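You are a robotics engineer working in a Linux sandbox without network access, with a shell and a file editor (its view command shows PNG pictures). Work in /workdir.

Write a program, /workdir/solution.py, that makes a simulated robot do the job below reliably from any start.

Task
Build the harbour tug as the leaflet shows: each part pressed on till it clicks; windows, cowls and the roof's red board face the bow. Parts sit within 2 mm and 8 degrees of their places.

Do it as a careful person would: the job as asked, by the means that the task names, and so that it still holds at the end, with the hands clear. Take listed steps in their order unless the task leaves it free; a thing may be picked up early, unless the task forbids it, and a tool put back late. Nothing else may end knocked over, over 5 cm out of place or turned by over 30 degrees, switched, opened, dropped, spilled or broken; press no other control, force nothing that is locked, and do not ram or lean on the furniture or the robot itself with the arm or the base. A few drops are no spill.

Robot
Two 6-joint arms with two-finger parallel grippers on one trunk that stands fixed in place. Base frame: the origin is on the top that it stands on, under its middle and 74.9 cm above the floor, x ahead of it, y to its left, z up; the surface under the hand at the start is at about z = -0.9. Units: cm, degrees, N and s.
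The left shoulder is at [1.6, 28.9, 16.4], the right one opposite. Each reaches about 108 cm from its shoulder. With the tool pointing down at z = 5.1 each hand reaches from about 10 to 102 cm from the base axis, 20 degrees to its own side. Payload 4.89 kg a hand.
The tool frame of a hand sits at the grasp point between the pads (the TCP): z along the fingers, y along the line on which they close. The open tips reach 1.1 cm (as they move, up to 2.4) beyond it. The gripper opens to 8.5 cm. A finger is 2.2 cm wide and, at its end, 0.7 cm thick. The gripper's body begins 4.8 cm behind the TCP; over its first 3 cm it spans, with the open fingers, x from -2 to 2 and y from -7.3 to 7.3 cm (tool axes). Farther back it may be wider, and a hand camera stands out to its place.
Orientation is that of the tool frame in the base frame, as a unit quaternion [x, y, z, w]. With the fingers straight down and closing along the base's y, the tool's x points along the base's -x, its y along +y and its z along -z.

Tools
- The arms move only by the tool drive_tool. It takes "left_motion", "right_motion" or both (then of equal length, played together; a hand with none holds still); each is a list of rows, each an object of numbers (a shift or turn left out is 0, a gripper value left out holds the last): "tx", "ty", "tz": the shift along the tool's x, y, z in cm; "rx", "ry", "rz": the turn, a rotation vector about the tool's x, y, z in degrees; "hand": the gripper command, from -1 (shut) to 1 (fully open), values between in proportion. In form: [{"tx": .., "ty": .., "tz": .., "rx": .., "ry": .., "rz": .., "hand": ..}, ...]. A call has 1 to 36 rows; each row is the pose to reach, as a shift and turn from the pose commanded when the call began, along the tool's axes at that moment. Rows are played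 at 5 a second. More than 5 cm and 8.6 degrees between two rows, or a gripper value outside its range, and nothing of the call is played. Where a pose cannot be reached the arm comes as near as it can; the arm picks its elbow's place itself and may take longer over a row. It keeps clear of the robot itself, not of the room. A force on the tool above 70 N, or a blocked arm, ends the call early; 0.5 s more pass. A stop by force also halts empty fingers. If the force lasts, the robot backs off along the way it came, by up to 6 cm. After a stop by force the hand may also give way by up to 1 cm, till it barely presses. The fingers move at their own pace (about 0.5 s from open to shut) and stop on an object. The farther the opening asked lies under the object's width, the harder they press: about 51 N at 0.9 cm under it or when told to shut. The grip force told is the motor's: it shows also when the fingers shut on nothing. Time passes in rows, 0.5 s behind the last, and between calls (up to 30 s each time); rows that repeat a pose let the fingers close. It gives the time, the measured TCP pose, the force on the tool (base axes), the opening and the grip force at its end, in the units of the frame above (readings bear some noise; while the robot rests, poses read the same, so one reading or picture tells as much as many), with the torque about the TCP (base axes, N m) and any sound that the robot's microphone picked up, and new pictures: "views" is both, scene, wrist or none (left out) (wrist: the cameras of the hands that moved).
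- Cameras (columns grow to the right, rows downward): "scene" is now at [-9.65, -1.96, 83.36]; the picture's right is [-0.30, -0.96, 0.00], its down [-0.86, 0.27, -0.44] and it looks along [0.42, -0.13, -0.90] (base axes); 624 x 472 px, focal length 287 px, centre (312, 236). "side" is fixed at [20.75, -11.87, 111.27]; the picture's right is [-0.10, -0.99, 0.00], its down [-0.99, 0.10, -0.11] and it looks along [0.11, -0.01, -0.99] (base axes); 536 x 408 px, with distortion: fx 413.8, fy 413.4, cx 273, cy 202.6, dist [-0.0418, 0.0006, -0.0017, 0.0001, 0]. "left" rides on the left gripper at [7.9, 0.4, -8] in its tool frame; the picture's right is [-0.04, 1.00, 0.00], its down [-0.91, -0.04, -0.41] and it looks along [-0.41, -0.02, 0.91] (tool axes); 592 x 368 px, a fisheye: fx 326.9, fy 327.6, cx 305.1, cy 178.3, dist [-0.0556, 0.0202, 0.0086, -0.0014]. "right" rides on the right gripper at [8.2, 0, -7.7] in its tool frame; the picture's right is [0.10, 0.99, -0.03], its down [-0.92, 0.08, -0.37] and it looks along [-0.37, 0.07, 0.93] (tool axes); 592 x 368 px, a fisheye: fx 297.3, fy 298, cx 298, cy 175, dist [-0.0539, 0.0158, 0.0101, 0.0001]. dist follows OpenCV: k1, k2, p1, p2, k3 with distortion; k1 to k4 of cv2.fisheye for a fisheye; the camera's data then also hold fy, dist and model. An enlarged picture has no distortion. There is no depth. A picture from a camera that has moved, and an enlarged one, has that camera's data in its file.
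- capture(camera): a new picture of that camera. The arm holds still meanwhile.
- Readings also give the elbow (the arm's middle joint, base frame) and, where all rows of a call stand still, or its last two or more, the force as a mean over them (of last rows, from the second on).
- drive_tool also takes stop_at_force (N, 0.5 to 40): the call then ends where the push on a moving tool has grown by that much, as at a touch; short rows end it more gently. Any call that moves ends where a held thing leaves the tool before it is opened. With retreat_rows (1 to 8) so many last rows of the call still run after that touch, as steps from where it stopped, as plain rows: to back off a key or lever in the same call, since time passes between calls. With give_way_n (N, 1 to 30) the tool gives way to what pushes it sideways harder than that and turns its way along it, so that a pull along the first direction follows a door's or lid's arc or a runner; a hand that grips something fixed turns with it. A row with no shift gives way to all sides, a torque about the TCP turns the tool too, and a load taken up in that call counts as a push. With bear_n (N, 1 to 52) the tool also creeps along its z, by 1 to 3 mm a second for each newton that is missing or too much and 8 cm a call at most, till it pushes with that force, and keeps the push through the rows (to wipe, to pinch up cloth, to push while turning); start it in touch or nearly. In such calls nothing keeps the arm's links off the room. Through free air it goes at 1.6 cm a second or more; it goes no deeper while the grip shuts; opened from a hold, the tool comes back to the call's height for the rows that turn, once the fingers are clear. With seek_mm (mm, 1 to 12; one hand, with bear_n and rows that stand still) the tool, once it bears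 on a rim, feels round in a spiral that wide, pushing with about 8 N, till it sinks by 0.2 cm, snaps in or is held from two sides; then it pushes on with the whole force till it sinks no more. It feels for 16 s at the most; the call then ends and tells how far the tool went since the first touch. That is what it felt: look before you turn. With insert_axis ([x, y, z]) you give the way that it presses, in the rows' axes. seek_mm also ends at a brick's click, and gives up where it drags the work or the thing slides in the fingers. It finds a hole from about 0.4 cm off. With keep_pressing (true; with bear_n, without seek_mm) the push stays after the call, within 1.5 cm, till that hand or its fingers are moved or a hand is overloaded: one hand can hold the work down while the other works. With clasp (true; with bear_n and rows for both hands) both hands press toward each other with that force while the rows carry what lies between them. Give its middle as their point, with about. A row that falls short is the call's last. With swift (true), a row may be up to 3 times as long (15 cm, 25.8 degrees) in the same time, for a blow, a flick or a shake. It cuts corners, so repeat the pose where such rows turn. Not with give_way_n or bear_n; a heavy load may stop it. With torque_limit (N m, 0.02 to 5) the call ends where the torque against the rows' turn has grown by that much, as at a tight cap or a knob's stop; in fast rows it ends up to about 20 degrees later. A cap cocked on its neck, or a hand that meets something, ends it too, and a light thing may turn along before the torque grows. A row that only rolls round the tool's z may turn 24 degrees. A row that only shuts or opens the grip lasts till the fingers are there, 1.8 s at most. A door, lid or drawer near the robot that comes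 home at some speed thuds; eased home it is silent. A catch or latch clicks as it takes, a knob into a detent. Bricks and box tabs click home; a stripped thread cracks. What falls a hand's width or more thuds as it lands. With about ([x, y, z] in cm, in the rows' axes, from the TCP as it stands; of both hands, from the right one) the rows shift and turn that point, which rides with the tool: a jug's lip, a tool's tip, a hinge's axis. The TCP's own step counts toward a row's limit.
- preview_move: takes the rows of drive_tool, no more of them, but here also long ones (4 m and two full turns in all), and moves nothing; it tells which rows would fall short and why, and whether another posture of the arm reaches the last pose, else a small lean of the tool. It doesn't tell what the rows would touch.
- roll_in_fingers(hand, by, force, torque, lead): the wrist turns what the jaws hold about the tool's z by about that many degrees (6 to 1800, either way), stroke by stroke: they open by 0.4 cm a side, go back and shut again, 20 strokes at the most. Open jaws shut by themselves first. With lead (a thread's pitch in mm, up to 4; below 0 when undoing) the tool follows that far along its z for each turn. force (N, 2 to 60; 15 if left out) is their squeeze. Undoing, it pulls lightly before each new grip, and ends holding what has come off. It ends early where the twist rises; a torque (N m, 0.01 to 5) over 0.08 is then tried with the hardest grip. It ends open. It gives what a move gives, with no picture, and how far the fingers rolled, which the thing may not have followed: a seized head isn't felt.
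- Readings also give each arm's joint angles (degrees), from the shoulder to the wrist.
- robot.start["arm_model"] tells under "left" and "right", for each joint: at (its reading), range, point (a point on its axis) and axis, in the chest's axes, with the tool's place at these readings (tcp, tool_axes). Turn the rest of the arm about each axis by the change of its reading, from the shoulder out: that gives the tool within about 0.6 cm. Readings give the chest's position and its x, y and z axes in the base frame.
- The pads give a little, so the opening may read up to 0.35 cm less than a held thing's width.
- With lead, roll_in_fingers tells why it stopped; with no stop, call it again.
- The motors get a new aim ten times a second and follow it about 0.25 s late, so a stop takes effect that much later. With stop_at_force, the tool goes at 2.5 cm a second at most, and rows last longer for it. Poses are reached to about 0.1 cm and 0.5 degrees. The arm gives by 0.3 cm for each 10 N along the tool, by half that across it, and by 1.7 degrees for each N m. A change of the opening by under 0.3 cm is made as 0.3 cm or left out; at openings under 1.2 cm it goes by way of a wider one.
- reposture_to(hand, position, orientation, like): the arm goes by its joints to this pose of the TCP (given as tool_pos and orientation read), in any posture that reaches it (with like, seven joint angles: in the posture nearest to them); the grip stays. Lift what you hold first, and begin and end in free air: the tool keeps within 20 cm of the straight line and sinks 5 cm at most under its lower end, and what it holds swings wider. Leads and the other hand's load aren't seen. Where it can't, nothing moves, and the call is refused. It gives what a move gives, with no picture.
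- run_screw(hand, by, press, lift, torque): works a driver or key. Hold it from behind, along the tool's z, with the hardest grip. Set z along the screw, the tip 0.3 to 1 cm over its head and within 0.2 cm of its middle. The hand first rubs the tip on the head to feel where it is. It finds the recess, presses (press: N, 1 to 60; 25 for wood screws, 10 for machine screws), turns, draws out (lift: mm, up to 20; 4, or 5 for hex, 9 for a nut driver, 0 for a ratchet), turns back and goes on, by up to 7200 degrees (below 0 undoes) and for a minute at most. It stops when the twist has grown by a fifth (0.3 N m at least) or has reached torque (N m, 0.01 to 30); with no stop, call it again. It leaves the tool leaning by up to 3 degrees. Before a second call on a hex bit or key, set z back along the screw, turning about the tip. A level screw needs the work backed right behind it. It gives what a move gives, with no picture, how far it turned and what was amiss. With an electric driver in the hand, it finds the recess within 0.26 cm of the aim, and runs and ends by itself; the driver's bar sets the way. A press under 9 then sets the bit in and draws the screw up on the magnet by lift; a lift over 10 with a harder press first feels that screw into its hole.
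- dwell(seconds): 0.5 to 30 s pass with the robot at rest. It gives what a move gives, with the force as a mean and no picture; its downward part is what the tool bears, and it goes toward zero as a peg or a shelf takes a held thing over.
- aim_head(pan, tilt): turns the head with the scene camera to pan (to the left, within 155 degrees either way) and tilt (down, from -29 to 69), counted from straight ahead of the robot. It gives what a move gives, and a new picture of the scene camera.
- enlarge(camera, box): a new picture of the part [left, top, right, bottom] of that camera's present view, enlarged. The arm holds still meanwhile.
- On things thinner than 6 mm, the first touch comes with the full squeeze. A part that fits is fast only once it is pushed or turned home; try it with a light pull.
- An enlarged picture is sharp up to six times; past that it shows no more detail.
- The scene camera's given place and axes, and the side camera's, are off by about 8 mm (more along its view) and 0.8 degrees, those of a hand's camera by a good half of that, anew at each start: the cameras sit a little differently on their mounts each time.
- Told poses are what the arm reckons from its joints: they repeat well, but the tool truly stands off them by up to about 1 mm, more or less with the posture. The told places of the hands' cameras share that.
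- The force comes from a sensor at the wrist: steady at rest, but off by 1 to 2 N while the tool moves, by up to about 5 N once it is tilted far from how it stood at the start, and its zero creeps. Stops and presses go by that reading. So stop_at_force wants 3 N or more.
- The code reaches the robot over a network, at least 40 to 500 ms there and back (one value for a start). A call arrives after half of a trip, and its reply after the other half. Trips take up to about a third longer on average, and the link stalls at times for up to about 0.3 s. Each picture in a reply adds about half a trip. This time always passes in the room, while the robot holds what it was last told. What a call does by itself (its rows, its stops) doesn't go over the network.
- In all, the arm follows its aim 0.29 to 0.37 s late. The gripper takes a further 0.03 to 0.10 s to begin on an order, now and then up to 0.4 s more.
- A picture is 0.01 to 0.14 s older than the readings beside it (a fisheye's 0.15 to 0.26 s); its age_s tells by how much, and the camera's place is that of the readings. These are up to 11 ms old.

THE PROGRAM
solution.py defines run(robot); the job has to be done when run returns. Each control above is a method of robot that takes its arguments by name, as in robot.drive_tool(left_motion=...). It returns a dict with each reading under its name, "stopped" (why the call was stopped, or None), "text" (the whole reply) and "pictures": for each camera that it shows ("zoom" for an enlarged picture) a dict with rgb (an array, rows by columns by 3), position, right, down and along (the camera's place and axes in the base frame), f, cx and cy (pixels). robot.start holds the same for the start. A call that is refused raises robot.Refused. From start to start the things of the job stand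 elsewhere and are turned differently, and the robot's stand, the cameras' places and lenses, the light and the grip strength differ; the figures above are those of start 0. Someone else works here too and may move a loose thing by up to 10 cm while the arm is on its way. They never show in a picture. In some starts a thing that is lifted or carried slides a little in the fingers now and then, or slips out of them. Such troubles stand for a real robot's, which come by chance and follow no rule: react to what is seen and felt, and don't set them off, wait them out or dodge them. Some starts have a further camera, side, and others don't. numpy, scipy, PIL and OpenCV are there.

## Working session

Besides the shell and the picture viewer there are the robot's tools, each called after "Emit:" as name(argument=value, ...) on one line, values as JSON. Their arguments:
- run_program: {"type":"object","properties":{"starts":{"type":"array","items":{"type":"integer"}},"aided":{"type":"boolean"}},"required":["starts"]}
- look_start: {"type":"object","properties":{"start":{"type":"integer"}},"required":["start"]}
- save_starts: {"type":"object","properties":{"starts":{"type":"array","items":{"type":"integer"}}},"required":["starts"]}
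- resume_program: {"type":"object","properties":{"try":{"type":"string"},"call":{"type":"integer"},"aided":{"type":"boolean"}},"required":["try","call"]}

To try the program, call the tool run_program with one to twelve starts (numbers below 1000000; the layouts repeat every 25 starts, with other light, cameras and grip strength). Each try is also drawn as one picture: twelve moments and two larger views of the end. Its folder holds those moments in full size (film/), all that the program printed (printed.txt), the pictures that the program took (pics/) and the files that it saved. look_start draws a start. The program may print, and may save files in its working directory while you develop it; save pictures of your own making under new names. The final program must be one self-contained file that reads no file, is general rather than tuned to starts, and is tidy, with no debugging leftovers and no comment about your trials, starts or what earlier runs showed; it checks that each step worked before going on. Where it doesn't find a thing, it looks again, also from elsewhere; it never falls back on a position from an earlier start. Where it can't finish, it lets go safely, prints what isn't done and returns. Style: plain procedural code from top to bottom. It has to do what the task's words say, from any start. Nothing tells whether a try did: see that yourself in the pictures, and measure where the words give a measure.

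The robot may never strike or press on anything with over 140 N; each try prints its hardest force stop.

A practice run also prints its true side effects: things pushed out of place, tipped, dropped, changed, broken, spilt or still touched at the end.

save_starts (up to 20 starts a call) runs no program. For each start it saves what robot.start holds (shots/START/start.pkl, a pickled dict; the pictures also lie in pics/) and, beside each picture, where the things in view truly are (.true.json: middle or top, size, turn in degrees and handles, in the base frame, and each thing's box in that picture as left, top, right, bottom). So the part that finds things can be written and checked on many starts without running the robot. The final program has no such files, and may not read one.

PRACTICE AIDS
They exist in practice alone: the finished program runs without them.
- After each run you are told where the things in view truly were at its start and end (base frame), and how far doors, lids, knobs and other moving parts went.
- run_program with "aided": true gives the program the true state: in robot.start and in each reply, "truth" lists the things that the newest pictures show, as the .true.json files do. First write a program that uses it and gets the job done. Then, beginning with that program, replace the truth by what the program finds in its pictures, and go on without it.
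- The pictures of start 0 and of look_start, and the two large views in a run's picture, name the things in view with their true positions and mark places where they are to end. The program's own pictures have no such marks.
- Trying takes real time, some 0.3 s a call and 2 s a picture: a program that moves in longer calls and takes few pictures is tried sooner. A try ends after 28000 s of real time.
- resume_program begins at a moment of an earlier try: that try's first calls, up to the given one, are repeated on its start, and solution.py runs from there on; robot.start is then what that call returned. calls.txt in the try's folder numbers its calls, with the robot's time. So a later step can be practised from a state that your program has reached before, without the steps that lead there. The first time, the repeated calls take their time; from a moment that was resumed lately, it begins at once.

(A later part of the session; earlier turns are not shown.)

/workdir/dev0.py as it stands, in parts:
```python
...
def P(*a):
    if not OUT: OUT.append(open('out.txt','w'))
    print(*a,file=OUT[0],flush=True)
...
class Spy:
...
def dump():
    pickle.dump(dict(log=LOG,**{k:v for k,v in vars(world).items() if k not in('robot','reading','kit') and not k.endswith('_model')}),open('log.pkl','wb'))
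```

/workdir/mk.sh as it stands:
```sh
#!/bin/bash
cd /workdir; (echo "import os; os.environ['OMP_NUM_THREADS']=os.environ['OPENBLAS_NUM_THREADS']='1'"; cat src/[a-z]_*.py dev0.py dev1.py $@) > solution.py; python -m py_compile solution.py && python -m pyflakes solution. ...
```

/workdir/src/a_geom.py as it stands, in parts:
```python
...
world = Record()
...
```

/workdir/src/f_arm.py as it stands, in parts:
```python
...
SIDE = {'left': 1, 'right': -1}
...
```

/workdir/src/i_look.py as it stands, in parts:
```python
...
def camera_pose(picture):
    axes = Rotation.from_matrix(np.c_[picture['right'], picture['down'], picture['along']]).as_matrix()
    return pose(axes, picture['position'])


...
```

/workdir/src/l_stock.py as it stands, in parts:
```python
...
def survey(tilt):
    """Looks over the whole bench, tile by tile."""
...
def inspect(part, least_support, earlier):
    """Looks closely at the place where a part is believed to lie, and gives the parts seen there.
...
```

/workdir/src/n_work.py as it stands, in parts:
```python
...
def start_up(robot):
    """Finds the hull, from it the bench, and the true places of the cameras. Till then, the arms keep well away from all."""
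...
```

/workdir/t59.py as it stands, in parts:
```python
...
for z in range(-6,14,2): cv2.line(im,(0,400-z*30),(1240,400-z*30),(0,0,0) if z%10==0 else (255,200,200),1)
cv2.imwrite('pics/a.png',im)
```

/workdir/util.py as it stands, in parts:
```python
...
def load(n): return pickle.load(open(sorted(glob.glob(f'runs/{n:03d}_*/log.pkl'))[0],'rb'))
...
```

```bash
cd /workdir; cmp solution.py keep/final_c.py && echo same; ls runs/060_start270/pics | wc -l; ls runs/060_start270/pics | tail -4; cat src/l_stock.py; grep -E "^SURVEY" runs/059_start220/out.txt; grep -l . runs/0*_start{120,145,170}/out.txt | xargs grep -hE "^(SURVEY|INSPECT cowl)" | cut -c1-900
```

```text
same
408
748_zoom.json
748_zoom.png
751_zoom.json
751_zoom.png
def overlap(a, b):
    return any(point_gaps(p.middle, q.pose @ part_boxes(q.kind)).min() < .35 for p, q in ((a, b), (b, a)))


def forget(part):
    world.loose = [other for other in world.loose if other is not part]
    world.hints = [other for other in world.hints if other is not part]


def is_surplus(part):
    """Whether there are enough better sightings of its kind."""
    better = sum(other.kind == part.kind and other.belief > part.belief for other in world.loose)
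    return better >= sum(seat.kind == part.kind and not seat.filled for seat in world.seats)


def is_explained(hint):
    """Whether a hint lies on a part that is known well."""
    return any(point_gaps(hint.middle, part.pose @ part_boxes(part.kind)).min() < .8 for part in world.loose if part.belief > .45)


def review(views, target, radius):
    """Brings the list of loose parts up to date around a target. What several views show counts as checked."""
    for view in views:
        read_colours(view)
    world.loose = [part for part in world.loose if judge(part.kind, part.pose, 1, views).votes > -.25
                   and (len(views) == 1 or apart(part.middle, target) > radius)]
    for part in world.loose:
        if part.checked or len(views) > 1:
            claim(part, views)
    found, hints = recognise(views, target, radius + 1)
    world.hints = [hint for hint in world.hints if apart(hint.middle, target) > min(radius, 12)] + hints * (len(views) == 1)
    for new in found:
        new.checked = len(views) > 1 and apart(new.middle, target) < radius
        rivals = [part for part in world.loose if overlap(part, new)]
        if all((new.checked, new.merit) > (part.checked, part.merit) for part in rivals):
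            world.loose = [part for part in world.loose if not overlap(part, new)] + [new]
    world.loose = [part for part in world.loose if part.belief > .33 or not is_surplus(part)]


def survey(tilt):
    """Looks over the whole bench, tile by tile."""
    tiles = []
    for row, y in enumerate(range(-46, 47, 23)):
        for x in (-20, 3, 26)[::(-1) ** row]:
            target = spot(world.bench, (x, y, -DECK_HEIGHT))
            if abs(target[1]) > BASE_Y - 10:
                target[0] = max(target[0], BASE_X + 17)
            hand = nearer_hand(target)
            view = look(hand, target, 17.5, 44, tilt) or look(OTHER[hand], target, 17.5, 44, tilt)
            tiles += [(view, target)] if view else []
    if 'board' not in world.room:
        map_bench([view for view, _ in tiles])
    while tiles:
        view, target = tiles.pop()
        review([view], target, 22)


def scan(point):
    """Looks over the bench around a point, from high above."""
    hand = nearer_hand(point)
    view = look(hand, point, 15, 38) or look(OTHER[hand], point, 15, 38)
    if view:
        review([view], point, 18)


def turn_windows(hand, part, views):
    """Looks at the wheelhouse from more sides until it is plain where its windows are."""
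    for tilt in (37, 45, 45, 37):
        views += filter(None, [look(hand, part.middle, 6, 21, tilt, views[-3:])])
        match = window_match(part.pose, views)
        if np.diff(np.sort(match))[-1] > .7:
            break
    part.pose = part.pose @ turn(Z, 90 * match.argmax())


def inspect(part, least_support, earlier):
    """Looks closely at the place where a part is believed to lie, and gives the parts seen there.

    It looks from two sides, other than those of the earlier views; these are then replaced by the new ones.
    """
    views, size = [], world.kit[part.kind].radius
    for hand, tilt in product(nearer_first(part.middle), (25, 30)):
        if len(views) < 2:
            views += filter(None, [look(hand, part.middle, size + 3.5, 18 + size, tilt, views or earlier)])
    earlier[:] = views
    if len(views) < 2:
        forget(part)
        return []
    review(views, part.middle, 3)
    found = [new for new in world.loose if apart(new.middle, part.middle) < 3 and new.support > least_support]
    for new in found:
        if new.kind == 'wheelhouse':
            turn_windows(views[-1].hand, new, views)
    return found


def locate(seat):
    """A loose part for a seat, just inspected.

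    Where there is none, it looks around, and then over the whole bench; the longer that takes, the more colours may be off.
    """
    home = spot(world.hull @ seat.pose, world.kit[seat.kind].middle)
    world.lenience, views = 1, []
    for tilt in (25, 13, 37, None):
        world.hints.append(Record(kind=seat.kind, middle=home, votes=.4))
        for least_support in np.linspace(.58, .48, 7):
            known = [part for part in world.loose if part.kind == seat.kind]
            parts = (known or [part for part in world.loose if not part.checked and is_surplus(part)]
                     or [hint for hint in world.hints if hint.kind == seat.kind and not is_explained(hint)])
            if not parts:
                break
            part = max(parts, key=lambda part: min(part.belief, .4) - apart(part.middle, home) / 1000 if known else part.votes)
            found = [new for new in inspect(part, least_support, views) if new.kind == seat.kind]
            if found:
                return min(found, key=lambda new: apart(new.middle, part.middle))
            if known:
                scan(part.middle)
                world.lenience = min(world.lenience + .1, 1.5)
        if tilt:
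            survey(tilt)
            world.lenience = min(world.lenience + .2, 1.5)
    raise GiveUp(f'the {seat.kind} is not to be found')


SURVEY 22 [('beaco', 19, -4, 45), ('bolla', 46, 39, 43), ('bolla', 33, 54, 68), ('bolla', 38, -33, 44), ('cowl', 33, 49, 71), ('cowl', 26, 34, 65), ('cowl', 48, 2, 45), ('crown', 45, 56, 90), ('deckh', 43, 6, 79), ('green', 39, -21, 60), ('hatch', 45, -5, 66), ('life ', 21, 32, 56), ('life ', 33, -24, 57), ('lifeb', 53, 34, 95), ('mast', 26, 46, 73), ('red l', 24, 60, 48), ('red l', 13, -26, 62), ('roof', 20, -43, 88), ('smoke', 43, 29, 76), ('wheel', 41, -27, 69), ('winch', 44, 19, 60), ('windl', 18, -19, 69)]
SURVEY 21 [('beaco', 19, -4, 50), ('bolla', 33, 54, 51), ('bolla', 46, 39, 29), ('bolla', 38, -33, 37), ('cowl', 33, 49, 65), ('cowl', 26, 34, 51), ('crown', 45, 56, 77), ('deckh', 43, 6, 64), ('green', 31, 57, 39), ('green', 39, -21, 66), ('hatch', 45, -5, 61), ('life ', 21, 32, 53), ('life ', 33, -24, 47), ('lifeb', 53, 34, 94), ('mast', 26, 46, 67), ('red l', 13, -26, 54), ('roof', 20, -43, 89), ('smoke', 43, 29, 81), ('wheel', 41, -27, 69), ('winch', 44, 19, 40), ('windl', 18, -19, 59)]
INSPECT cowl [25.56 34.43  1.08] -> [('cowl', array([25.49, 34.38,  1.2 ]), np.float64(0.87), 0.49)]
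INSPECT cowl [38.2  39.37  1.31] -> [('cowl', array([38.24, 39.34,  1.18]), np.float64(0.83), 0.74)]
INSPECT cowl [32.6  48.98  1.11] -> [('cowl', array([32.57, 48.97,  1.18]), np.float64(0.89), 0.55)]
INSPECT cowl [37.98 47.41  1.32] -> [('cowl', array([37.97, 47.4 ,  1.21]), np.float64(0.86), 0.57)]
SURVEY 22 [('beaco', 19, -4, 50), ('bolla', 33, 54, 60), ('bolla', 46, 39, 48), ('bolla', 38, -33, 39), ('cowl', 33, 49, 65), ('cowl', 25, 34, 44), ('cowl', 68, 24, 33), ('crown', 45, 56, 81), ('deckh', 43, 6, 64), ('green', 24, 60, 54), ('green', 39, -21, 57), ('hatch', 45, -5, 59), ('life ', 21, 32, 47), ('life ', 32, -24, 46), ('lifeb', 53, 34, 92), ('mast', 26, 46, 59), ('red l', 13, -26, 47), ('roof', 20, -43, 84), ('smoke', 42, 29, 71), ('wheel', 41, -27, 67), ('winch', 44, 19, 49), ('windl', 18, -19, 47)]
INSPECT cowl [25.4  34.39  1.23] -> [('cowl', array([25.45, 34.37,  1.24]), np.float64(0.85), 0.5)]
INSPECT cowl [38.05 39.38  1.31] -> [('cowl', array([38.12, 39.42,  1.19]), np.float64(0.78), 0.68)]
INSPECT cowl [32.52 49.01  1.27] -> [('cowl', array([32.52, 48.93,  1.25]), np.float64(0.82), 0.6)]
INSPECT cowl [37.91 45.34  1.37] -> [('cowl', array([37.85, 45.39,  1.18]), np.float64(0.81), 0.71)]
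INSPECT cowl [68.46 24.15  1.42] -> []
SURVEY 7 [('beaco', 19, -4, 50), ('crown', 45, 56, 87), ('green', 38, -27, 49), ('mast', 26, 46, 67), ('roof', 20, -43, 84), ('smoke', 42, 29, 66), ('wheel', 41, -27, 67)]
SURVEY 21 [('beaco', 19, -4, 48), ('bolla', 46, 39, 35), ('bolla', 33, 54, 55), ('bolla', 38, -33, 40), ('cowl', 33, 49, 70), ('cowl', 25, 34, 60), ('cowl', 48, 2, 54), ('crown', 45, 56, 82), ('deckh', 43, 6, 77), ('green', 39, -21, 56), ('hatch', 45, -5, 60), ('life ', 21, 32, 47), ('life ', 33, -24, 40), ('lifeb', 53, 33, 90), ('mast', 26, 46, 72), ('red l', 13, -26, 51), ('roof', 20, -43, 88), ('smoke', 42, 29, 71), ('wheel', 41, -27, 70), ('winch', 44, 19, 44), ('windl', 18, -19, 50)]
INSPECT cowl [47.57  2.12  2.43] -> []
INSPECT cowl [25.45 34.37  1.22] -> [('cowl', array([25.53, 34.36,  1.22]), np.float64(0.87), 0.6)]
INSPECT cowl [38.19 39.34  1.32] -> [('cowl', array([38.16, 39.31,  1.21]), np.float64(0.82), 0.75)]
INSPECT cowl [32.66 48.97  1.27] -> [('cowl', array([32.62, 48.98,  1.19]), np.float64(0.85), 0.67)]
INSPECT cowl [37.95 47.31  1.32] -> [('cowl', array([37.98, 47.29,  1.2 ]), np.float64(0.82), 0.65)]
```

View /workdir/runs/060_start270/film.png

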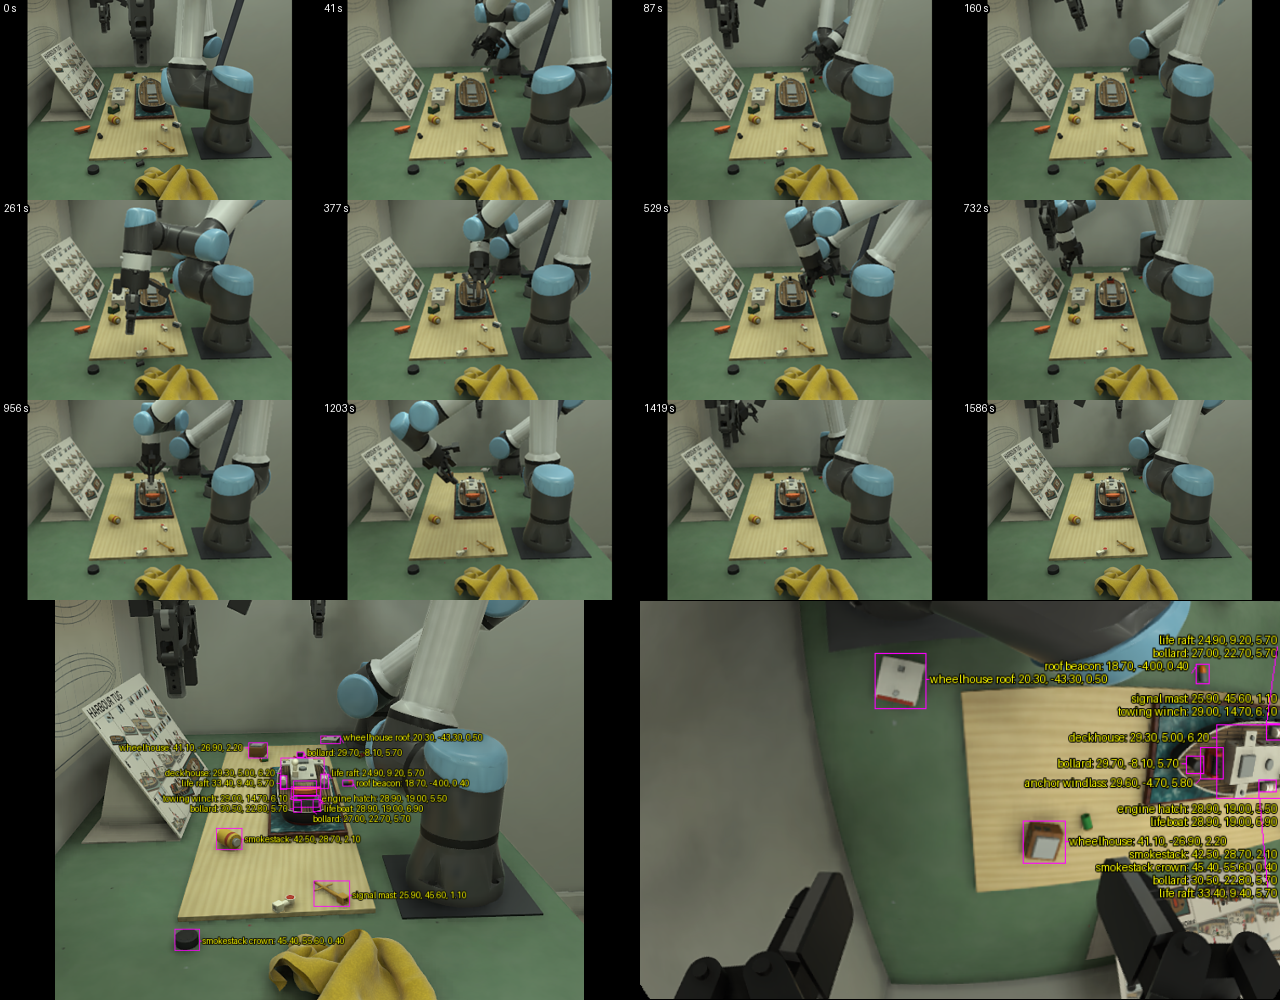

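```bash
cd /workdir && sed -n 38,250p src/k_find.py
```

```text
def colour_votes(model, T, view, count):
    """For each pose, the mean vote of the pixels that the model would cover, and the area that it would show."""
    local = inv(view.pose) @ T
    side = (np.einsum('nij,ni->nj', local[:, :3, :3], -spot(local, model.middle)) @ DIRECTIONS.T).argmax(1)
    k = model.shown[side, :count]
    at = (to_pixels(view, carry(local, model.skin[k])) / 2 + 1.5).astype(int).clip(0, view.votes.shape[1] - 1)
    return view.votes[model.colour[k], at[..., 1], at[..., 0]].mean(1), model.shown_area[side]


def colour_merit(model, T, views, count=300):
    """For each pose, the area of the pictures that the model would explain."""
    return np.mean([np.multiply(*colour_votes(model, T, view, count)) for view in views], axis=0)


def floor_height(points):
    """The height of what a thing would lie on at each of the points."""
    heights = np.full(len(points), world.board[2, 3] - BOARD_HEIGHT / 2)
    built = [seat.pose @ part_boxes(seat.kind) for seat in world.seats if seat.filled]
    boxes = np.concatenate([world.board[None], world.hull @ np.concatenate([world.hull_boxes, *built])])
    boxes = near_boxes(points, 99 * Z, boxes) if len(points) else boxes
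    tops = boxes[:, 2, 3] + np.abs(boxes[:, 2, :3]).sum(1)
    for into, top in zip(inv(boxes), tops):
        over = np.abs(carry(into, points * (1, 1, 0) + (top - .05) * Z)).max(1) < 1
        heights[over] = np.maximum(heights[over], top)
    return heights


def on_level(view, at, heights):
    """The points at given heights that show at given pixels."""
    rays = np.c_[(at - view.centre) / view.f, np.ones(len(at))] @ view.pose[:3, :3].T
    return view.pose[:3, 3] + rays * ((heights - view.pose[2, 3]) / rays[:, 2])[..., None]


def first_guesses(kind, views, target, radius):
    """Poses, far enough apart, in which a part of this kind would explain something in the views."""
    model, view = world.kit[kind], views[0]
    size = np.ptp(model.corners, axis=0).min()
    step = max(round(.2 * size * view.density), 1)
    votes = cv2.blur(view.votes[np.unique(model.colour), 1:-1, 1:-1].max(0), (step + 1, step + 1))[::step, ::step]
    at = 2. * step * np.argwhere(cv2.morphologyEx(votes, cv2.MORPH_CLOSE, np.ones((5, 5))) > .35)[:, ::-1]
    floors = floor_height(on_level(view, at, world.hull[2, 3] - 3))
    for level in world.hull[2, 3] + np.array([1, 3.7, 7.4]):
        under = floor_height(on_level(view, at, level))
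        floors = np.where(np.abs(under + 1 - level) < 1.5, under, floors)
    points = on_level(view, at, floors + 1)
    near = (apart(points, target) < radius) & (point_gaps(points, world.room['bench']).min(1) > .5)
    near &= (points[:, 0] > -5) & (carry(inv(world.bench), points)[:, 1] < 65)
    at, floors = at[near], floors[near]
    if len(at) == 0:
        return []
    poses, votes = [], []
    for rest, yaw in product(model.rests, range(0, 360, 10 if model.radius > 3.5 else 20)):
        height = spot(rest, model.middle)[2]
        T = shift(on_level(view, at, floors + height) - height * Z) @ (turn(Z, yaw) @ rest)
        vote = np.multiply(*colour_votes(model, T, view, 20))
        best = np.argsort(-vote)[:100]
        poses.append(T[best])
        votes.append(vote[best])
    T = np.concatenate(poses)[np.argsort(-np.concatenate(votes))[:3000]]
    if len(views) > 1:
        rays = unit(spot(T[:800], model.middle) - view.pose[:3, 3])
        T = np.concatenate([shift(depth * rays) @ T[:800] for depth in (-1, -.5, 0, .5, 1)])
    merit, guesses = colour_merit(model, T, views, 60), []
    while len(guesses) < 6 and merit.max() > .15 * model.shown_area.mean():
        guesses.append(T[merit.argmax()])
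        merit[norm(spot(T, model.middle) - spot(guesses[-1], model.middle), axis=1) < size] = 0
    return guesses


def fit_colours(model, T, views, slack):
    """Moves a model to where it best explains the colours in the views."""
    for scale in (1, .7, .5, .3):
        steps = RANDOM.normal(size=(120, 6)) * slack * scale
        steps[0] = 0
        merit = colour_merit(model, nudge(steps, spot(T, model.middle)) @ T, views, 160)
        T = nudge(steps[np.argsort(-merit)[:8]].mean(0), spot(T, model.middle)) @ T
    return T


def judge(kind, T, support, views):
    """A sighting of a part: how well colours and edges bear it out, and how much of the pictures it explains."""
    votes, areas = np.array([colour_votes(world.kit[kind], T[None], view, 300) for view in views])[..., 0].T
    return Record(kind=kind, pose=T, middle=spot(T, world.kit[kind].middle), support=support, votes=votes.mean(),
                  belief=max(votes.mean(), 0) * support, merit=(votes * areas).mean() * support ** 3)


def turned_from(kind, T, U):
    """By how much poses of a part differ in their turn, leaving out turns that make no difference."""
    round_axis = angle(T[..., :3, 0], U[:3, 0])
    round_axis = (0, round_axis, np.minimum(round_axis, 180 - round_axis))[KIT[kind][2]]
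    return np.maximum(angle(T[..., :3, 2], U[:3, 2]), round_axis)


def is_on_seat(part, seat):
    home = world.hull @ seat.pose
    return norm((part.pose - home)[:3, 3]) < .45 and turned_from(seat.kind, part.pose, home) < 10


def rest_angles(kind, T):
    """By how much a part leans from each of its ways of lying."""
    ups = world.kit[kind].rests[:, 2, :3]
    return angle(ups, T[2, :3]) if KIT[kind][2] else np.abs(angle(ups, Z) - angle(T[2, :3], Z))


def fit_from(kind, poses, views, slack, count):
    """Fits of a part that begin at those of the given poses that suit the colours best."""
    model, sightings, cover = world.kit[kind], [], box_cover(PLATES)
    merit = colour_merit(model, poses, views, 120)
    least = max(.4 * merit.max(), 0)
    for _ in range(count):
        if merit.max() <= least:
            break
        T = poses[merit.argmax()]
        merit[turned_from(kind, poses, T) < 22] = 0
        merit[angle(poses[:, 2, :3], T[2, :3]) < 30] *= .85
        T, support = fit_edges(model, fit_colours(model, T, views, slack), views, np.maximum(slack, .04), (.35,), cover)
        if support > .45:
            sightings.append(judge(kind, *fit_edges(model, T, views, np.maximum(slack, .04), (.18,), cover), views))
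    return sightings


def fit_part(kind, T, views):
    """The best fit of a part near a rough pose: at rest on a level floor or, failing that, leaning on something."""
    model, is_close = world.kit[kind], len(views) > 1
    level, free = np.array((.15, .15, .1, .02, .02, .1)), np.array((.2, .2, .3, .12, .12, .12))

    def worth(sighting):
        corners = carry(sighting.pose, model.corners)
        gap = (corners[:, 2] - floor_height(corners)).min()
        return sighting.merit * np.clip(1.2 - abs(gap), .6, 1) * (1 if rest_angles(kind, sighting.pose).min() < 6 else .85)

    best = judge(kind, fit_colours(model, T, views, free if is_close else level), .01, views)
    rests = np.concatenate(turn(Z, np.arange(0, 360, 6))[:, None] @ model.rests)
    floors = np.unique(floor_height(best.middle + CORNERS).round(2))
    rests = np.concatenate([shift((*best.middle[:2], floor)) @ rests for floor in floors])
    best = max([best] + fit_from(kind, rests, views, level, 7 if is_close else 3), key=worth)
    for turns in np.split(ALL_TURNS, 3) * is_close:
        if best.votes > .3 and best.support < .75:
            turns = shift(best.middle - spot(turns, model.middle) + .3 * RANDOM.normal(size=(len(turns), 3))) @ turns
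            best = max([best] + fit_from(kind, turns, views, free, 8), key=worth)
        if .3 < best.support:
            ways = best.pose @ turn(Z, np.arange(0, 360, 90 if KIT[kind][2] == 1 else 360))
            fits = [fit_edges(model, way, views, free, (.25, .15), box_cover(PLATES)) for way in ways]
            best = max([best] + [judge(kind, *fit, views) for fit in fits], key=worth)
        if best.support < .4:
            break
    return best


def window_match(T, views):
    """For each of four ways round, how well the dark patches on the wheelhouse's walls match its windows."""
    pattern, dark = np.array([(1, 1, 1), (1, 1, -1), (-1, -1, -1), (-1, 1, 1)]), np.zeros((4, 3))
    patches = np.array([[(2.14, y + dy, z + dz) for dy, dz in product(np.linspace(-.25, .25, 5), repeat=2)]
                        for z, y in product((.7, 1.75), (-1.3, 0, 1.3))]) * world.scale
    for view, k in product(views, range(4)):
        wall = T @ turn(Z, 90 * k)
        facing = wall[:3, 0] @ unit(view.pose[:3, 3] - spot(wall, patches[1, 0]))
        if facing > .25:
            below, pane = np.log(sample(view.rgb, pixels(view, carry(wall, patches)))[..., 0].mean(1) + 3).reshape(2, 3)
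            dark[k] += (facing - .2) * np.clip((below - pane - .06) / .12, -1, 1)
    return np.array([(np.roll(pattern, k, 0) * dark).sum() for k in range(4)])


def claim(part, views):
    """Takes the pixels that a part covers out of the votes."""
    for view in views:
        mask = np.zeros(view.rgb.shape[:2], np.uint8)
        for _, points in world.kit[part.kind].solids:
            paint(mask, view, carry(part.pose, points), 1)
        mask = np.pad(cv2.dilate(mask[::2, ::2], np.ones((3, 3))), 1) > 0
        view.votes[:, mask] = np.minimum(view.votes[:, mask] / 3, 0)


def seated_part(views, target, radius):
    """A list with the next part in it, if close views show its edges where it would stand on its peg."""
    seat = next(seat for seat in world.seats if not seat.filled)
    T = shift(.15 * Z) @ world.hull @ seat.pose
    if len(views) == 1 or apart(T[:3, 3], target) > radius:
        return []
    T, support = fit_edges(world.kit[seat.kind], T, views, (.1, .1, .15, .05, .05, .03), (.3, .18), boat_cover())
    part = judge(seat.kind, T, support, views)
    return [part] if support > .5 and part.votes > 0 and is_on_seat(part, seat) else []


def recognise(views, target, radius):
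    """The loose parts that the views show near a target, and hints of more: their colours, without their edges.

    The sighting that explains most goes first.
    """
    kinds = sorted({seat.kind for seat in world.seats if not seat.filled})
    found = seated_part(views, target, radius)
    for part in found:
        claim(part, views)
    for _ in range(2):
        guesses = [Record(kind=kind, pose=T, support=None) for kind in kinds for T in first_guesses(kind, views, target, radius)]
        hints = []
        while guesses:
            sightings = [judge(guess.kind, guess.pose, guess.support or 1.1, views) for guess in guesses]
            k = np.argmax([sighting.merit for sighting in sightings])
            guess, best = guesses.pop(k), sightings[k]
            if guess.support is None and best.votes > .15:
                guesses.append(fit_part(guess.kind, guess.pose, views))
            elif guess.support and best.votes > .25 and best.support > .45:
                found.append(best)
                claim(best, views)
            elif best.votes > .25:
                model = world.kit[best.kind]
                around = shift(spot(turn(Z, np.arange(0, 360, 45)), 1.5 * model.radius * X)) @ best.pose
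                best.votes -= np.maximum(colour_votes(model, around, views[0], 100)[0], 0).mean() * 2
                hints.append(best)
    return found, hints
```

```bash
cd /workdir && cat runs/060_start270/pics/751_zoom.json | head -c 700; echo; rm -f pics/a.png; python - <<'E'
import json,glob,numpy as np,cv2
ims=[]
for f in sorted(glob.glob('runs/060_start270/pics/*_zoom.json')):
    j=json.load(open(f)); p=np.array(j['position']); a=np.array(j['along']); im=cv2.imread(f[:-4]+'png'); h,w=im.shape[:2]
    d=a+np.array(j['right'])*(w/2-j['cx'])/j['f']+np.array(j['down'])*(h/2-j['cy'])/j['f']
    t=p+d*(1-p[2])/d[2]; n=int(f.split('/')[-1][:3])
    if n>470 and np.linalg.norm(t-p)<40: print(n,t.round(0)[:2],round(np.linalg.norm(t-p)),end=' | ')
    q=np.array([32.6,49,1.2])-p; uv=np.array([q@j['right'],q@j['down']])/(q@a)*j['f']+[j['cx'],j['cy']]
    if q@a>0 and 0<uv.min() and uv[0]<w and uv[1]<h:
        r=5*j['f']/(q@a); k=150/r
        c=cv2.warpAffine(im,np.array([[k,0,150-uv[0]*k],[0,k,150-uv[1]*k]]),(300,300)); cv2.putText(c,'%d d%d'%(n,np.linalg.norm(q)),(4,16),0,.6,(0,255,255),2); ims.append(c)
ims+=[0*ims[0]]*(-len(ims)%5)
cv2.imwrite('pics/a.png',np.vstack([np.hstack(ims[i:i+5]) for i in range(0,len(ims),5)]))
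E
cat src/j_colour.py
```

```text
{"position": [36.98, 14.14, 19.36], "right": [0.4872, 0.8721, 0.0452], "down": [0.6893, -0.4158, 0.5933], "along": [0.5363, -0.2579, -0.8038], "f": 942.5, "cx": 317.3, "cy": 488.6, "age_s": 0.23}
476 [26. 35.] 20 | 478 [26. 35.] 20 | 480 [27. 34.] 19 | 491 [13. 22.] 19 | 494 [13. 23.] 20 | 498 [12. 22.] 14 | 505 [32. 15.] 26 | 514 [32.  4.] 28 | 523 [25. 60.] 19 | 525 [24. 61.] 19 | 527 [43.  1.] 20 | 529 [43.  0.] 21 | 531 [39. 22.] 21 | 533 [39. 22.] 20 | 535 [46.  4.] 20 | 537 [45.  3.] 20 | 539 [47. 23.] 20 | 541 [47. 23.] 20 | 544 [21. 41.] 19 | 547 [21. 42.] 19 | 551 [34. 11.] 29 | 553 [27. 13.] 29 | 588 [24.  6.] 30 | 590 [26. 15.] 29 | 592 [38. 22.] 20 | 594 [39. 23.] 20 | 596 [42. 41.] 20 | 598 [43. 41.] 20 | 600 [46. 43.] 21 | 602 [46. 43.] 21 | 604 [44. 17.] 20 | 606 [44. 17.] 21 | 608 [42. 37.] 20 | 611 [42. 37.] 20 | 615 [40. -6.] 20 | 617 [40. -6.] 20 | 652 [26. 29.] 20 | 655 [26. 29.] 20 | 658 [46. 41.] 20 | 660 [45. 41.] 19 | 662 [30. 11.] 29 | 664 [23. 12.] 29 | 666 [42. 15.] 20 | 668 [42. 15.] 20 | 670 [20. 39.] 20 | 673 [21. 40.] 20 | 676 [46. 18.] 20 | 678 [46. 18.] 20 | 681 [45. -6.] 20 | 683 [46. -7.] 20 | 718 [23.  9.] 26 | 720 [25. 13.] 26 | 724 [28. 29.] 20 | 726 [27. 29.] 20 | 729 [ 67. -15.] 23 | 731 [ 67. -16.] 23 | 734 [23. 30.] 20 | 737 [24. 30.] 20 | 740 [43. 18.] 20 | 742 [43. 18.] 20 | 744 [41. 12.] 20 | 746 [40. 12.] 20 | 748 [45. 11.] 21 | 751 [45. 10.] 20 | # ---------------------------------------------------------------- colours, and the bench

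# Colours as tints, taken against the grey of the pegs: red against green, blue against green, and brightness.
# The last two figures are how much hue and brightness scatter.
TINTS = {
    'table': (-.115, -.07, -.4, .035, .22), 'wood': (.13, -.22, -.1, .03, .22), 'plate': (-.02, .04, -.7, .025, .35),
    'deck': (.12, -.31, -.33, .03, .33), 'water': (-.14, .055, -.24, .04, .28), 'peg': (0, -.01, -.1, .025, .26),
    'black': (.01, 0, -1.15, .035, .36), 'slate': (-.035, .03, -.45, .025, .3),
    'white': (.03, -.055, .17, .03, .27), 'red': (.51, -.08, -.58, .045, .33), 'scarlet': (.55, -.12, -.6, .055, .33),
    'green': (-.195, -.2, -.88, .055, .33), 'lime': (-.41, -.3, -.65, .05, .3), 'rope': (.1, -.26, -.3, .03, .33),
    'brown': (.26, -.22, -.75, .04, .32), 'teak': (.28, -.21, -.68, .055, .32), 'glass': (.1, -.06, -1.2, .12, .36),
    'orange': (.36, -.38, -.27, .05, .3), 'amber': (.33, -.44, -.5, .045, .33),
    'yellow': (.155, -.5, -.22, .035, .3), 'brass': (.155, -.49, -.7, .04, .37)}
COLOURS = list(TINTS)
HIDDEN = len(COLOURS)
SRGB_TOE, MAP_STEP = 14., .2
MAP_POINTS = np.stack(np.meshgrid(np.arange(-30, 42, MAP_STEP), np.arange(-60, 72, MAP_STEP), [0.]), -1)[:, :, 0]


def tint(rgb, hand):
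    is_clipped, rgb = rgb > 245, np.float32(1.08 * (rgb + SRGB_TOE) / (world.grey[hand] + SRGB_TOE))
    rgb = np.where(is_clipped, rgb.max(-1, keepdims=True), rgb)
    hue = np.log(rgb[..., ::2] / rgb[..., 1:2])
    brightness = np.log(rgb.mean(-1, keepdims=True).clip(0, 1.4))
    return np.concatenate([hue / np.sqrt(1 + 2 * np.square(hue).sum(-1, keepdims=True)), brightness], -1)


def likeness(tints, colour, lenience=1):
    """How well tints match a colour, from 0 to 1. Strong colours scatter more, most of all in hue."""
    (a, b), strength = unit(colour[:2]), norm(colour[:2])
    axes = np.array([(a, b, 0), (-b, a, 0), Z]).T / (colour[3] + .06 * strength, colour[3] + .3 * strength ** 2, colour[4])
    distance = np.square((tints - np.float32(colour[:3])) @ np.float32(axes)).sum(-1)
    return 1 / (1 + np.square(distance / (8 * lenience ** 2)))


def typical_tint(tints, colour):
    """A surface's colour as these samples show it; known so, it scatters less."""
    alike = tints[likeness(tints, colour) > .3]
    if len(alike) < 200:
        return colour
    r, b, g = np.median(alike, axis=0)
    return r, b, g - .08, .016, colour[4]


def peg_grey(views):
    """The colour in which a camera shows the grey tops of the pegs."""
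    tops = carry(world.hull, world.peg_model.skin[world.peg_model.normal[:, 2] > .99])
    samples = []
    for view in views:
        at = pixels(view, tops)
        samples.append(sample(view.rgb, at[None])[0][((at > 0) & (at < len(view.rgb))).all(1)])
    return np.median(np.vstack(samples), axis=0)


def paint(image, view, points, value):
    """Fills the outline of a convex solid in a picture."""
    local = carry(inv(view.pose), points)
    if (local[:, 2] > 3).any():
        at = to_pixels(view, local[local[:, 2] > 3])
        cv2.fillConvexPoly(image, cv2.convexHull(at.clip(-3e4, 3e4).round().astype(np.int32)), value)


def disc(diameter):
    return cv2.getStructuringElement(cv2.MORPH_ELLIPSE, (int(diameter) | 1,) * 2)


def robot_mask(view):
    """The pixels of a view that the robot itself covers."""
    mask = np.zeros(view.rgb.shape[:2], np.uint8)
    for corners in carry(np.concatenate([view.tool @ finger_boxes(view.opening, view.opening), TRUNK]), CORNERS):
        paint(mask, view, corners, 1)
    for hand, q in view.joints.items():
        for middle, radius in zip(ball_middles(hand, link_frames(hand, q)), BALLS[:, 4]):
            if spot(inv(view.pose), middle)[2] > radius + 4:
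                paint(mask, view, middle + radius * DIRECTIONS, 1)
    return mask


def survey_map(views, height):
    """The tints in the views, laid on a level plane: a stack of maps with the bench's x along the columns."""
    maps = []
    for view in views:
        at = pixels(view, carry(world.bench, MAP_POINTS + height * Z))
        seen = ((at > 0) & (at < len(view.rgb) - 1)).all(-1) & (sample(robot_mask(view), at) == 0)
        tints = tint(sample(cv2.GaussianBlur(view.rgb, (0, 0), 1.5), at), view.hand)
        maps.append(np.where(seen[..., None], tints, np.nan).astype(np.float32))
    return np.array(maps)


def best_rectangle(evidence, low, high):
    """The frame and the corners of the slightly turned rectangle that holds the most evidence; low to high is surely inside."""
    best = (-np.inf,)
    core = ((np.array([low, high]) - MAP_POINTS[0, 0, :2]) / MAP_STEP).astype(int)
    for yaw in np.arange(-8, 8, .2):
        turned_map = sample(np.nan_to_num(evidence), (carry(turn(Z, yaw), MAP_POINTS) - MAP_POINTS[0, 0]) / MAP_STEP)
        sums = turned_map[core[0, 1]:core[1, 1]].sum(0).cumsum(), turned_map[:, core[0, 0]:core[1, 0]].sum(1).cumsum()
        ends = 1 + np.array([(s[:a].argmin(), b + s[b:].argmax()) for s, a, b in zip(sums, *core)]).T
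        total = turned_map[ends[0, 1]:ends[1, 1], ends[0, 0]:ends[1, 0]].sum()
        if total > best[0]:
            best = total, world.bench @ turn(Z, yaw), *(MAP_POINTS[0, 0, :2] + (ends - .5) * MAP_STEP)
    return best[1:]


def map_bench(views):
    """Finds the board, the leaflet and any other large thing on the table."""
    top = -DECK_HEIGHT * world.scale
    table, shown = top - BOARD_HEIGHT, {}
    for name, height in (('wood', top), ('table', table)):
        maps = survey_map(views, height)
        world.tints[name] = typical_tint(maps[:, ::4, ::4].reshape(-1, 3), TINTS[name])
        shown[name] = likeness(maps, (*world.tints[name][:3], .025, .3))
    points = carry(world.bench, MAP_POINTS + table * Z)
    in_open = point_gaps(points, world.hull @ world.hull_boxes[[-len(HULL_PEGS) - 1]])[..., 0] > 3
    frame, low, high = best_rectangle((np.fmin.reduce(shown['wood']) - .4) * in_open, (-4, -34), (16, 34))
    world.board = frame @ box((*low, table), (*high, top))
    bare = np.where(point_gaps(points, world.board[None])[..., 0] < .6, 1, np.fmax.reduce(shown['table']))
    frame, low, high = best_rectangle((.5 - bare) * (np.abs(MAP_POINTS[..., 0] - 24.5) < 5), (26.5, -10), (29, 10))
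    leaflet = frame @ leaflet_boxes(np.array([low[0], high[1], table]), np.array([*low, table]))
    bare[point_gaps(points, frame @ box([(*low, -9)], [(60, high[1], 0)]))[..., 0] < 3] = 1
    large = cv2.morphologyEx(np.uint8(bare < .5), cv2.MORPH_OPEN, disc(7 / MAP_STEP))
    clutter = []
    for row in range(0, len(large), 10):
        columns = np.flatnonzero(np.diff(np.r_[0, large[row:row + 10].mean(0) > .3, 0])).reshape(-1, 2)
        clutter += [box(MAP_POINTS[row, a] + table * Z, MAP_POINTS[row, b - 1] + (MAP_STEP, 10 * MAP_STEP, table + 4))
                    for a, b in columns]
    world.room.update(board=world.board[None], leaflet=leaflet, clutter=world.bench @ np.reshape(clutter, (-1, 4, 4)))


def outlined(view, scene):
    """Where outlines show on the boat's plain white tops: that is all that gives a white part away there."""
    tops = np.zeros(view.rgb.shape[:2], np.uint16)
    for number, (colour, points) in enumerate(scene):
        paint(tops, view, points, 0)
        paint(tops, view, points[points[:, 2] > points[:, 2].max() - .1], number * (colour == 'white'))
    tops[robot_mask(view) > 0] = 0
    plain = ((tops > 0) & (cv2.morphologyEx(tops, cv2.MORPH_GRADIENT, disc(1.3 * view.density + 12)) == 0))[::2, ::2]
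    rise = cv2.morphologyEx(cv2.blur(view.tints[..., 2], (2, 2)), cv2.MORPH_GRADIENT, np.ones((3, 3)))
    ridge = cv2.morphologyEx(rise, cv2.MORPH_TOPHAT, np.ones((5, 5)))
    lines = plain & (ridge > max(.016, 6 * np.median(np.r_[0, ridge[plain]])))
    return cv2.morphologyEx(np.uint8(lines), cv2.MORPH_CLOSE, disc(1.6 * view.density))


def read_colours(view):
    """Adds to a view, for each colour, how much each pixel speaks for a loose part of that colour."""
    scene = [('plate', corners) for corners in carry(PLATES, CORNERS)] + [('wood', carry(world.board, CORNERS))]
    scene += [(colour, carry(world.hull, points)) for colour, points in world.hull_model.solids]
    expected = np.zeros(view.rgb.shape[:2], np.uint8)
    flat_clutter = world.room['clutter'] @ box((-1, -1, -1), (1, 1, -.5))
    for corners in carry(np.concatenate([world.room['leaflet'], flat_clutter]), CORNERS):
        paint(expected, view, corners, HIDDEN)
    for colour, points in scene:
        paint(expected, view, points, COLOURS.index(colour))
    expected[robot_mask(view) > 0] = HIDDEN
    expected = expected[::2, ::2]
    view.tints = tint(cv2.GaussianBlur(view.rgb, (0, 0), 1)[::2, ::2], view.hand)
    view.density = view.f / view.pose[2, 3] / 2
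    spread = np.ones((2 * int(.25 * view.density) + 1,) * 2, np.uint8)
    view.strange = np.float32(expected != HIDDEN)
    for number in np.unique(expected[expected != HIDDEN]):
        colour, there = world.tints[COLOURS[number]], expected == number
        if COLOURS[number] in ('table', 'wood', 'plate'):
            colour = typical_tint(view.tints[there], colour)
        view.strange = np.minimum(view.strange, 1 - likeness(view.tints, colour) * cv2.dilate(np.uint8(there), spread))
    view.strange = np.maximum(view.strange, outlined(view, scene))
    alike = np.array([likeness(view.tints, world.tints[name], world.lenience) for name in COLOURS])
    votes = alike * (view.strange + .1 * (expected != HIDDEN)) - (1 - alike) * np.where(expected == HIDDEN, .2, .6)
    view.votes = np.pad(votes, ((0, 0), (1, 1), (1, 1)))
```

View /workdir/pics/a.png

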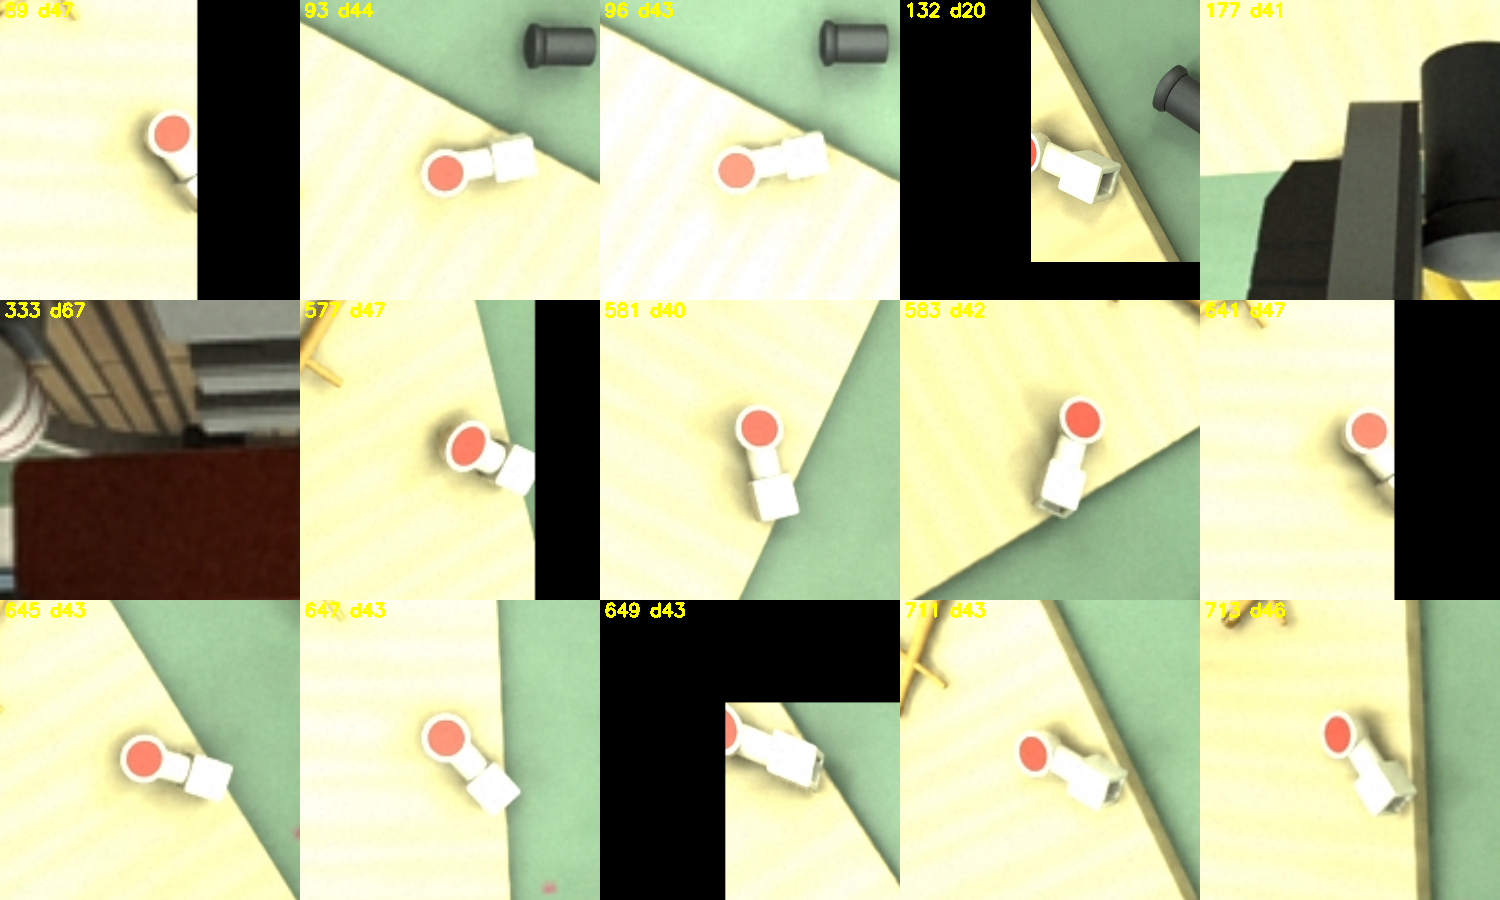

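```bash
cd /workdir && sed -n '/^def proof/,$p' dev1.py; head -5 runs/060_start270/calls.txt; cat > x12.py <<'E'
def run(robot):
    spy=Spy(robot); spy.start=dict(robot.start,pictures={h:robot.capture(camera=h)['pictures'][h] for h in SIDE})
    world.seat=Record(pose=np.eye(4))
    try:
        start_up(spy)
        survey(0); survey(25)
        for p in ((32.6,49,1.2),(25.5,34.4,1.2)):
            views=[]
            for _ in range(2): inspect(Record(kind='cowl',middle=np.array(p)),.5,views)
    except Exception: P(traceback.format_exc())
    dump()
E
./mk.sh x12.py
```

```text
def proof():
    try:
        t=spot(world.hull,(1,0,4)); eye=spot(world.hull,(24,0,22)); hand=nearer_hand(eye)
        fake=[Record(pose=shift(spot(world.hull,(23*np.cos(a),23*np.sin(a),24))),tool=np.eye(4)) for a in np.radians([70,110,150,180,-70,-110,-150])]
        v=look(hand,t,9.5,29,49,fake); cv2.imwrite('proof.jpg',v.rgb[...,::-1]); use('left'); use('right')
    except Exception as e: P('no proof',e)
_run=run
def run(robot):
    try:
        _run(Spy(robot))
        if world.seats and world.seats[10].filled: proof()
    except Exception: P(traceback.format_exc()); raise
    finally:
        P('END cpu',round(time.process_time())); dump()
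wrap('press_home',lambda seat,*a:P('PRESS',seat.kind) if seat.filled else None)
wrap('push_in_grip',lambda seat,l:P('GRIP',seat.kind,l)); wrap('mend',lambda *a:P('!! TROUBLE MEND'),lambda *a:P('!! TROUBLE MENDED owed',clicks_owed(),'missing',world.missing_clicks))
wrap('plan_hold',None,lambda r,*a:P('PRESSGOAL',(r.source@r.grasp)[:3,3]))
wrap('plan_drag',None,lambda p,part:P('!! TROUBLE PLAN drag',part.kind,part.middle,world.daring,p and (p.hand,p.start[:3,3],round(angle(p.start[:3,2],-Z)),p.way,p.on_top)))
wrap('drag_clear')
1 1.4 s drive_tool
2 3.3 s drive_tool
3 7.4 s drive_tool
4 10.7 s drive_tool
5 13.9 s drive_tool
```

Emit:
resume_program(try="060_start270", call=1)

```text
start 270: the program ran to its end; ended at 322 s after 121 calls; force stops 0; side effects: none; picture: runs/061_start270/film.png
truly, at the start (base frame, cm): deckhouse middle [43.4, 5.7, 2.2], turned -87.0 degrees; towing winch middle [44.0, 19.0, 2.1], turned -36.0 degrees; engine hatch middle [44.6, -5.4, 1.5], turned 90.0 degrees; lifeboat middle [53.0, 33.5, 0.8], turned -61.0 degrees; anchor windlass middle [18.3, -19.3, 0.6], turned 173.0 degrees; wheelhouse middle [41.0, -26.9, 2.2], turned -101.0 degrees; wheelhouse roof middle [20.3, -43.3, 0.5], turned -17.0 degrees; signal mast middle [25.8, 45.6, 1.1], turned -56.0 degrees; roof beacon middle [18.7, -4.0, 0.4], turned -171.0 degrees; smokestack middle [42.7, 28.9, 2.1], turned 152.0 degrees; smokestack crown middle [45.4, 55.6, 0.4], turned 55.0 degrees; bollard middle [46.3, 39.0, 1.3], turned -157.0 degrees; bollard middle [33.1, 53.6, 0.4], turned -61.0 degrees; bollard middle [37.8, -33.1, 1.3], turned 144.0 degrees; life raft middle [20.9, 32.2, 1.3], turned -48.0 degrees; life raft middle [32.6, -23.8,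 1.3], turned 114.0 degrees
truly, at the end (base frame, cm): deckhouse middle [43.4, 5.7, 2.2], turned -87.0 degrees; towing winch middle [44.0, 19.0, 2.1], turned -36.0 degrees; engine hatch middle [44.6, -5.4, 1.5], turned 90.0 degrees; lifeboat middle [53.0, 33.5, 0.8], turned -61.0 degrees; anchor windlass middle [18.3, -19.3, 0.6], turned 173.0 degrees; wheelhouse middle [41.0, -26.9, 2.2], turned -101.0 degrees; wheelhouse roof middle [20.3, -43.3, 0.5], turned -17.0 degrees; signal mast middle [25.8, 45.6, 1.1], turned -56.0 degrees; roof beacon middle [18.7, -4.0, 0.4], turned -171.0 degrees; smokestack middle [42.5, 28.7, 2.1], turned -137.0 degrees; smokestack crown middle [45.4, 55.6, 0.4], turned 55.0 degrees; bollard middle [46.3, 39.0, 1.3], turned -157.0 degrees; bollard middle [33.1, 53.6, 0.4], turned -61.0 degrees; bollard middle [37.8, -33.1, 1.3], turned 144.0 degrees; life raft middle [20.9, 32.2, 1.3], turned -48.0 degrees; life raft middle [32.6, -23.8, 1.3], turned 114.0 degrees
```

```bash
cd /workdir && cp keep/final_c.py solution.py; grep -E "^(SURVEY|INSPECT|Trace|CAL)|Error" runs/061_start270/out.txt | cut -c1-900; grep -c ^photo runs/061_start270/out.txt
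```

```text
CAL [29.2   7.06  4.57] [  0.05  -0.1  -88.27] 0.9612248936436468
SURVEY 18 [('beaco', 19, -4, 54), ('bolla', 46, 39, 30), ('bolla', 33, 54, 46), ('bolla', 38, -33, 40), ('crown', 46, 56, 75), ('deckh', 43, 6, 63), ('green', 39, -21, 60), ('hatch', 45, -5, 54), ('life ', 21, 32, 39), ('life ', 33, -24, 47), ('lifeb', 53, 34, 53), ('red l', 24, 60, 41), ('red l', 13, -26, 58), ('roof', 20, -43, 93), ('smoke', 43, 29, 66), ('wheel', 41, -27, 65), ('winch', 44, 19, 60), ('windl', 18, -19, 53)]
SURVEY 20 [('beaco', 19, -4, 56), ('bolla', 46, 39, 30), ('bolla', 38, -33, 40), ('bolla', 33, 54, 45), ('cowl', 26, 34, 32), ('cowl', 40, 1, 54), ('crown', 46, 56, 75), ('deckh', 43, 6, 63), ('green', 39, -21, 64), ('hatch', 45, -5, 61), ('life ', 21, 32, 48), ('life ', 33, -24, 61), ('lifeb', 53, 34, 83), ('red l', 24, 60, 41), ('red l', 13, -26, 62), ('roof', 20, -43, 93), ('smoke', 43, 29, 66), ('wheel', 41, -27, 64), ('winch', 44, 19, 65), ('windl', 18, -19, 52)]
INSPECT cowl [32.6 49.   1.2] -> []
INSPECT cowl [32.6 49.   1.2] -> []
INSPECT cowl [25.5 34.4  1.2] -> [('cowl', array([25.55, 34.37,  1.23]), np.float64(0.89), 0.54)]
INSPECT cowl [25.5 34.4  1.2] -> [('cowl', array([25.55, 34.37,  1.21]), np.float64(0.87), 0.42)]
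47
```

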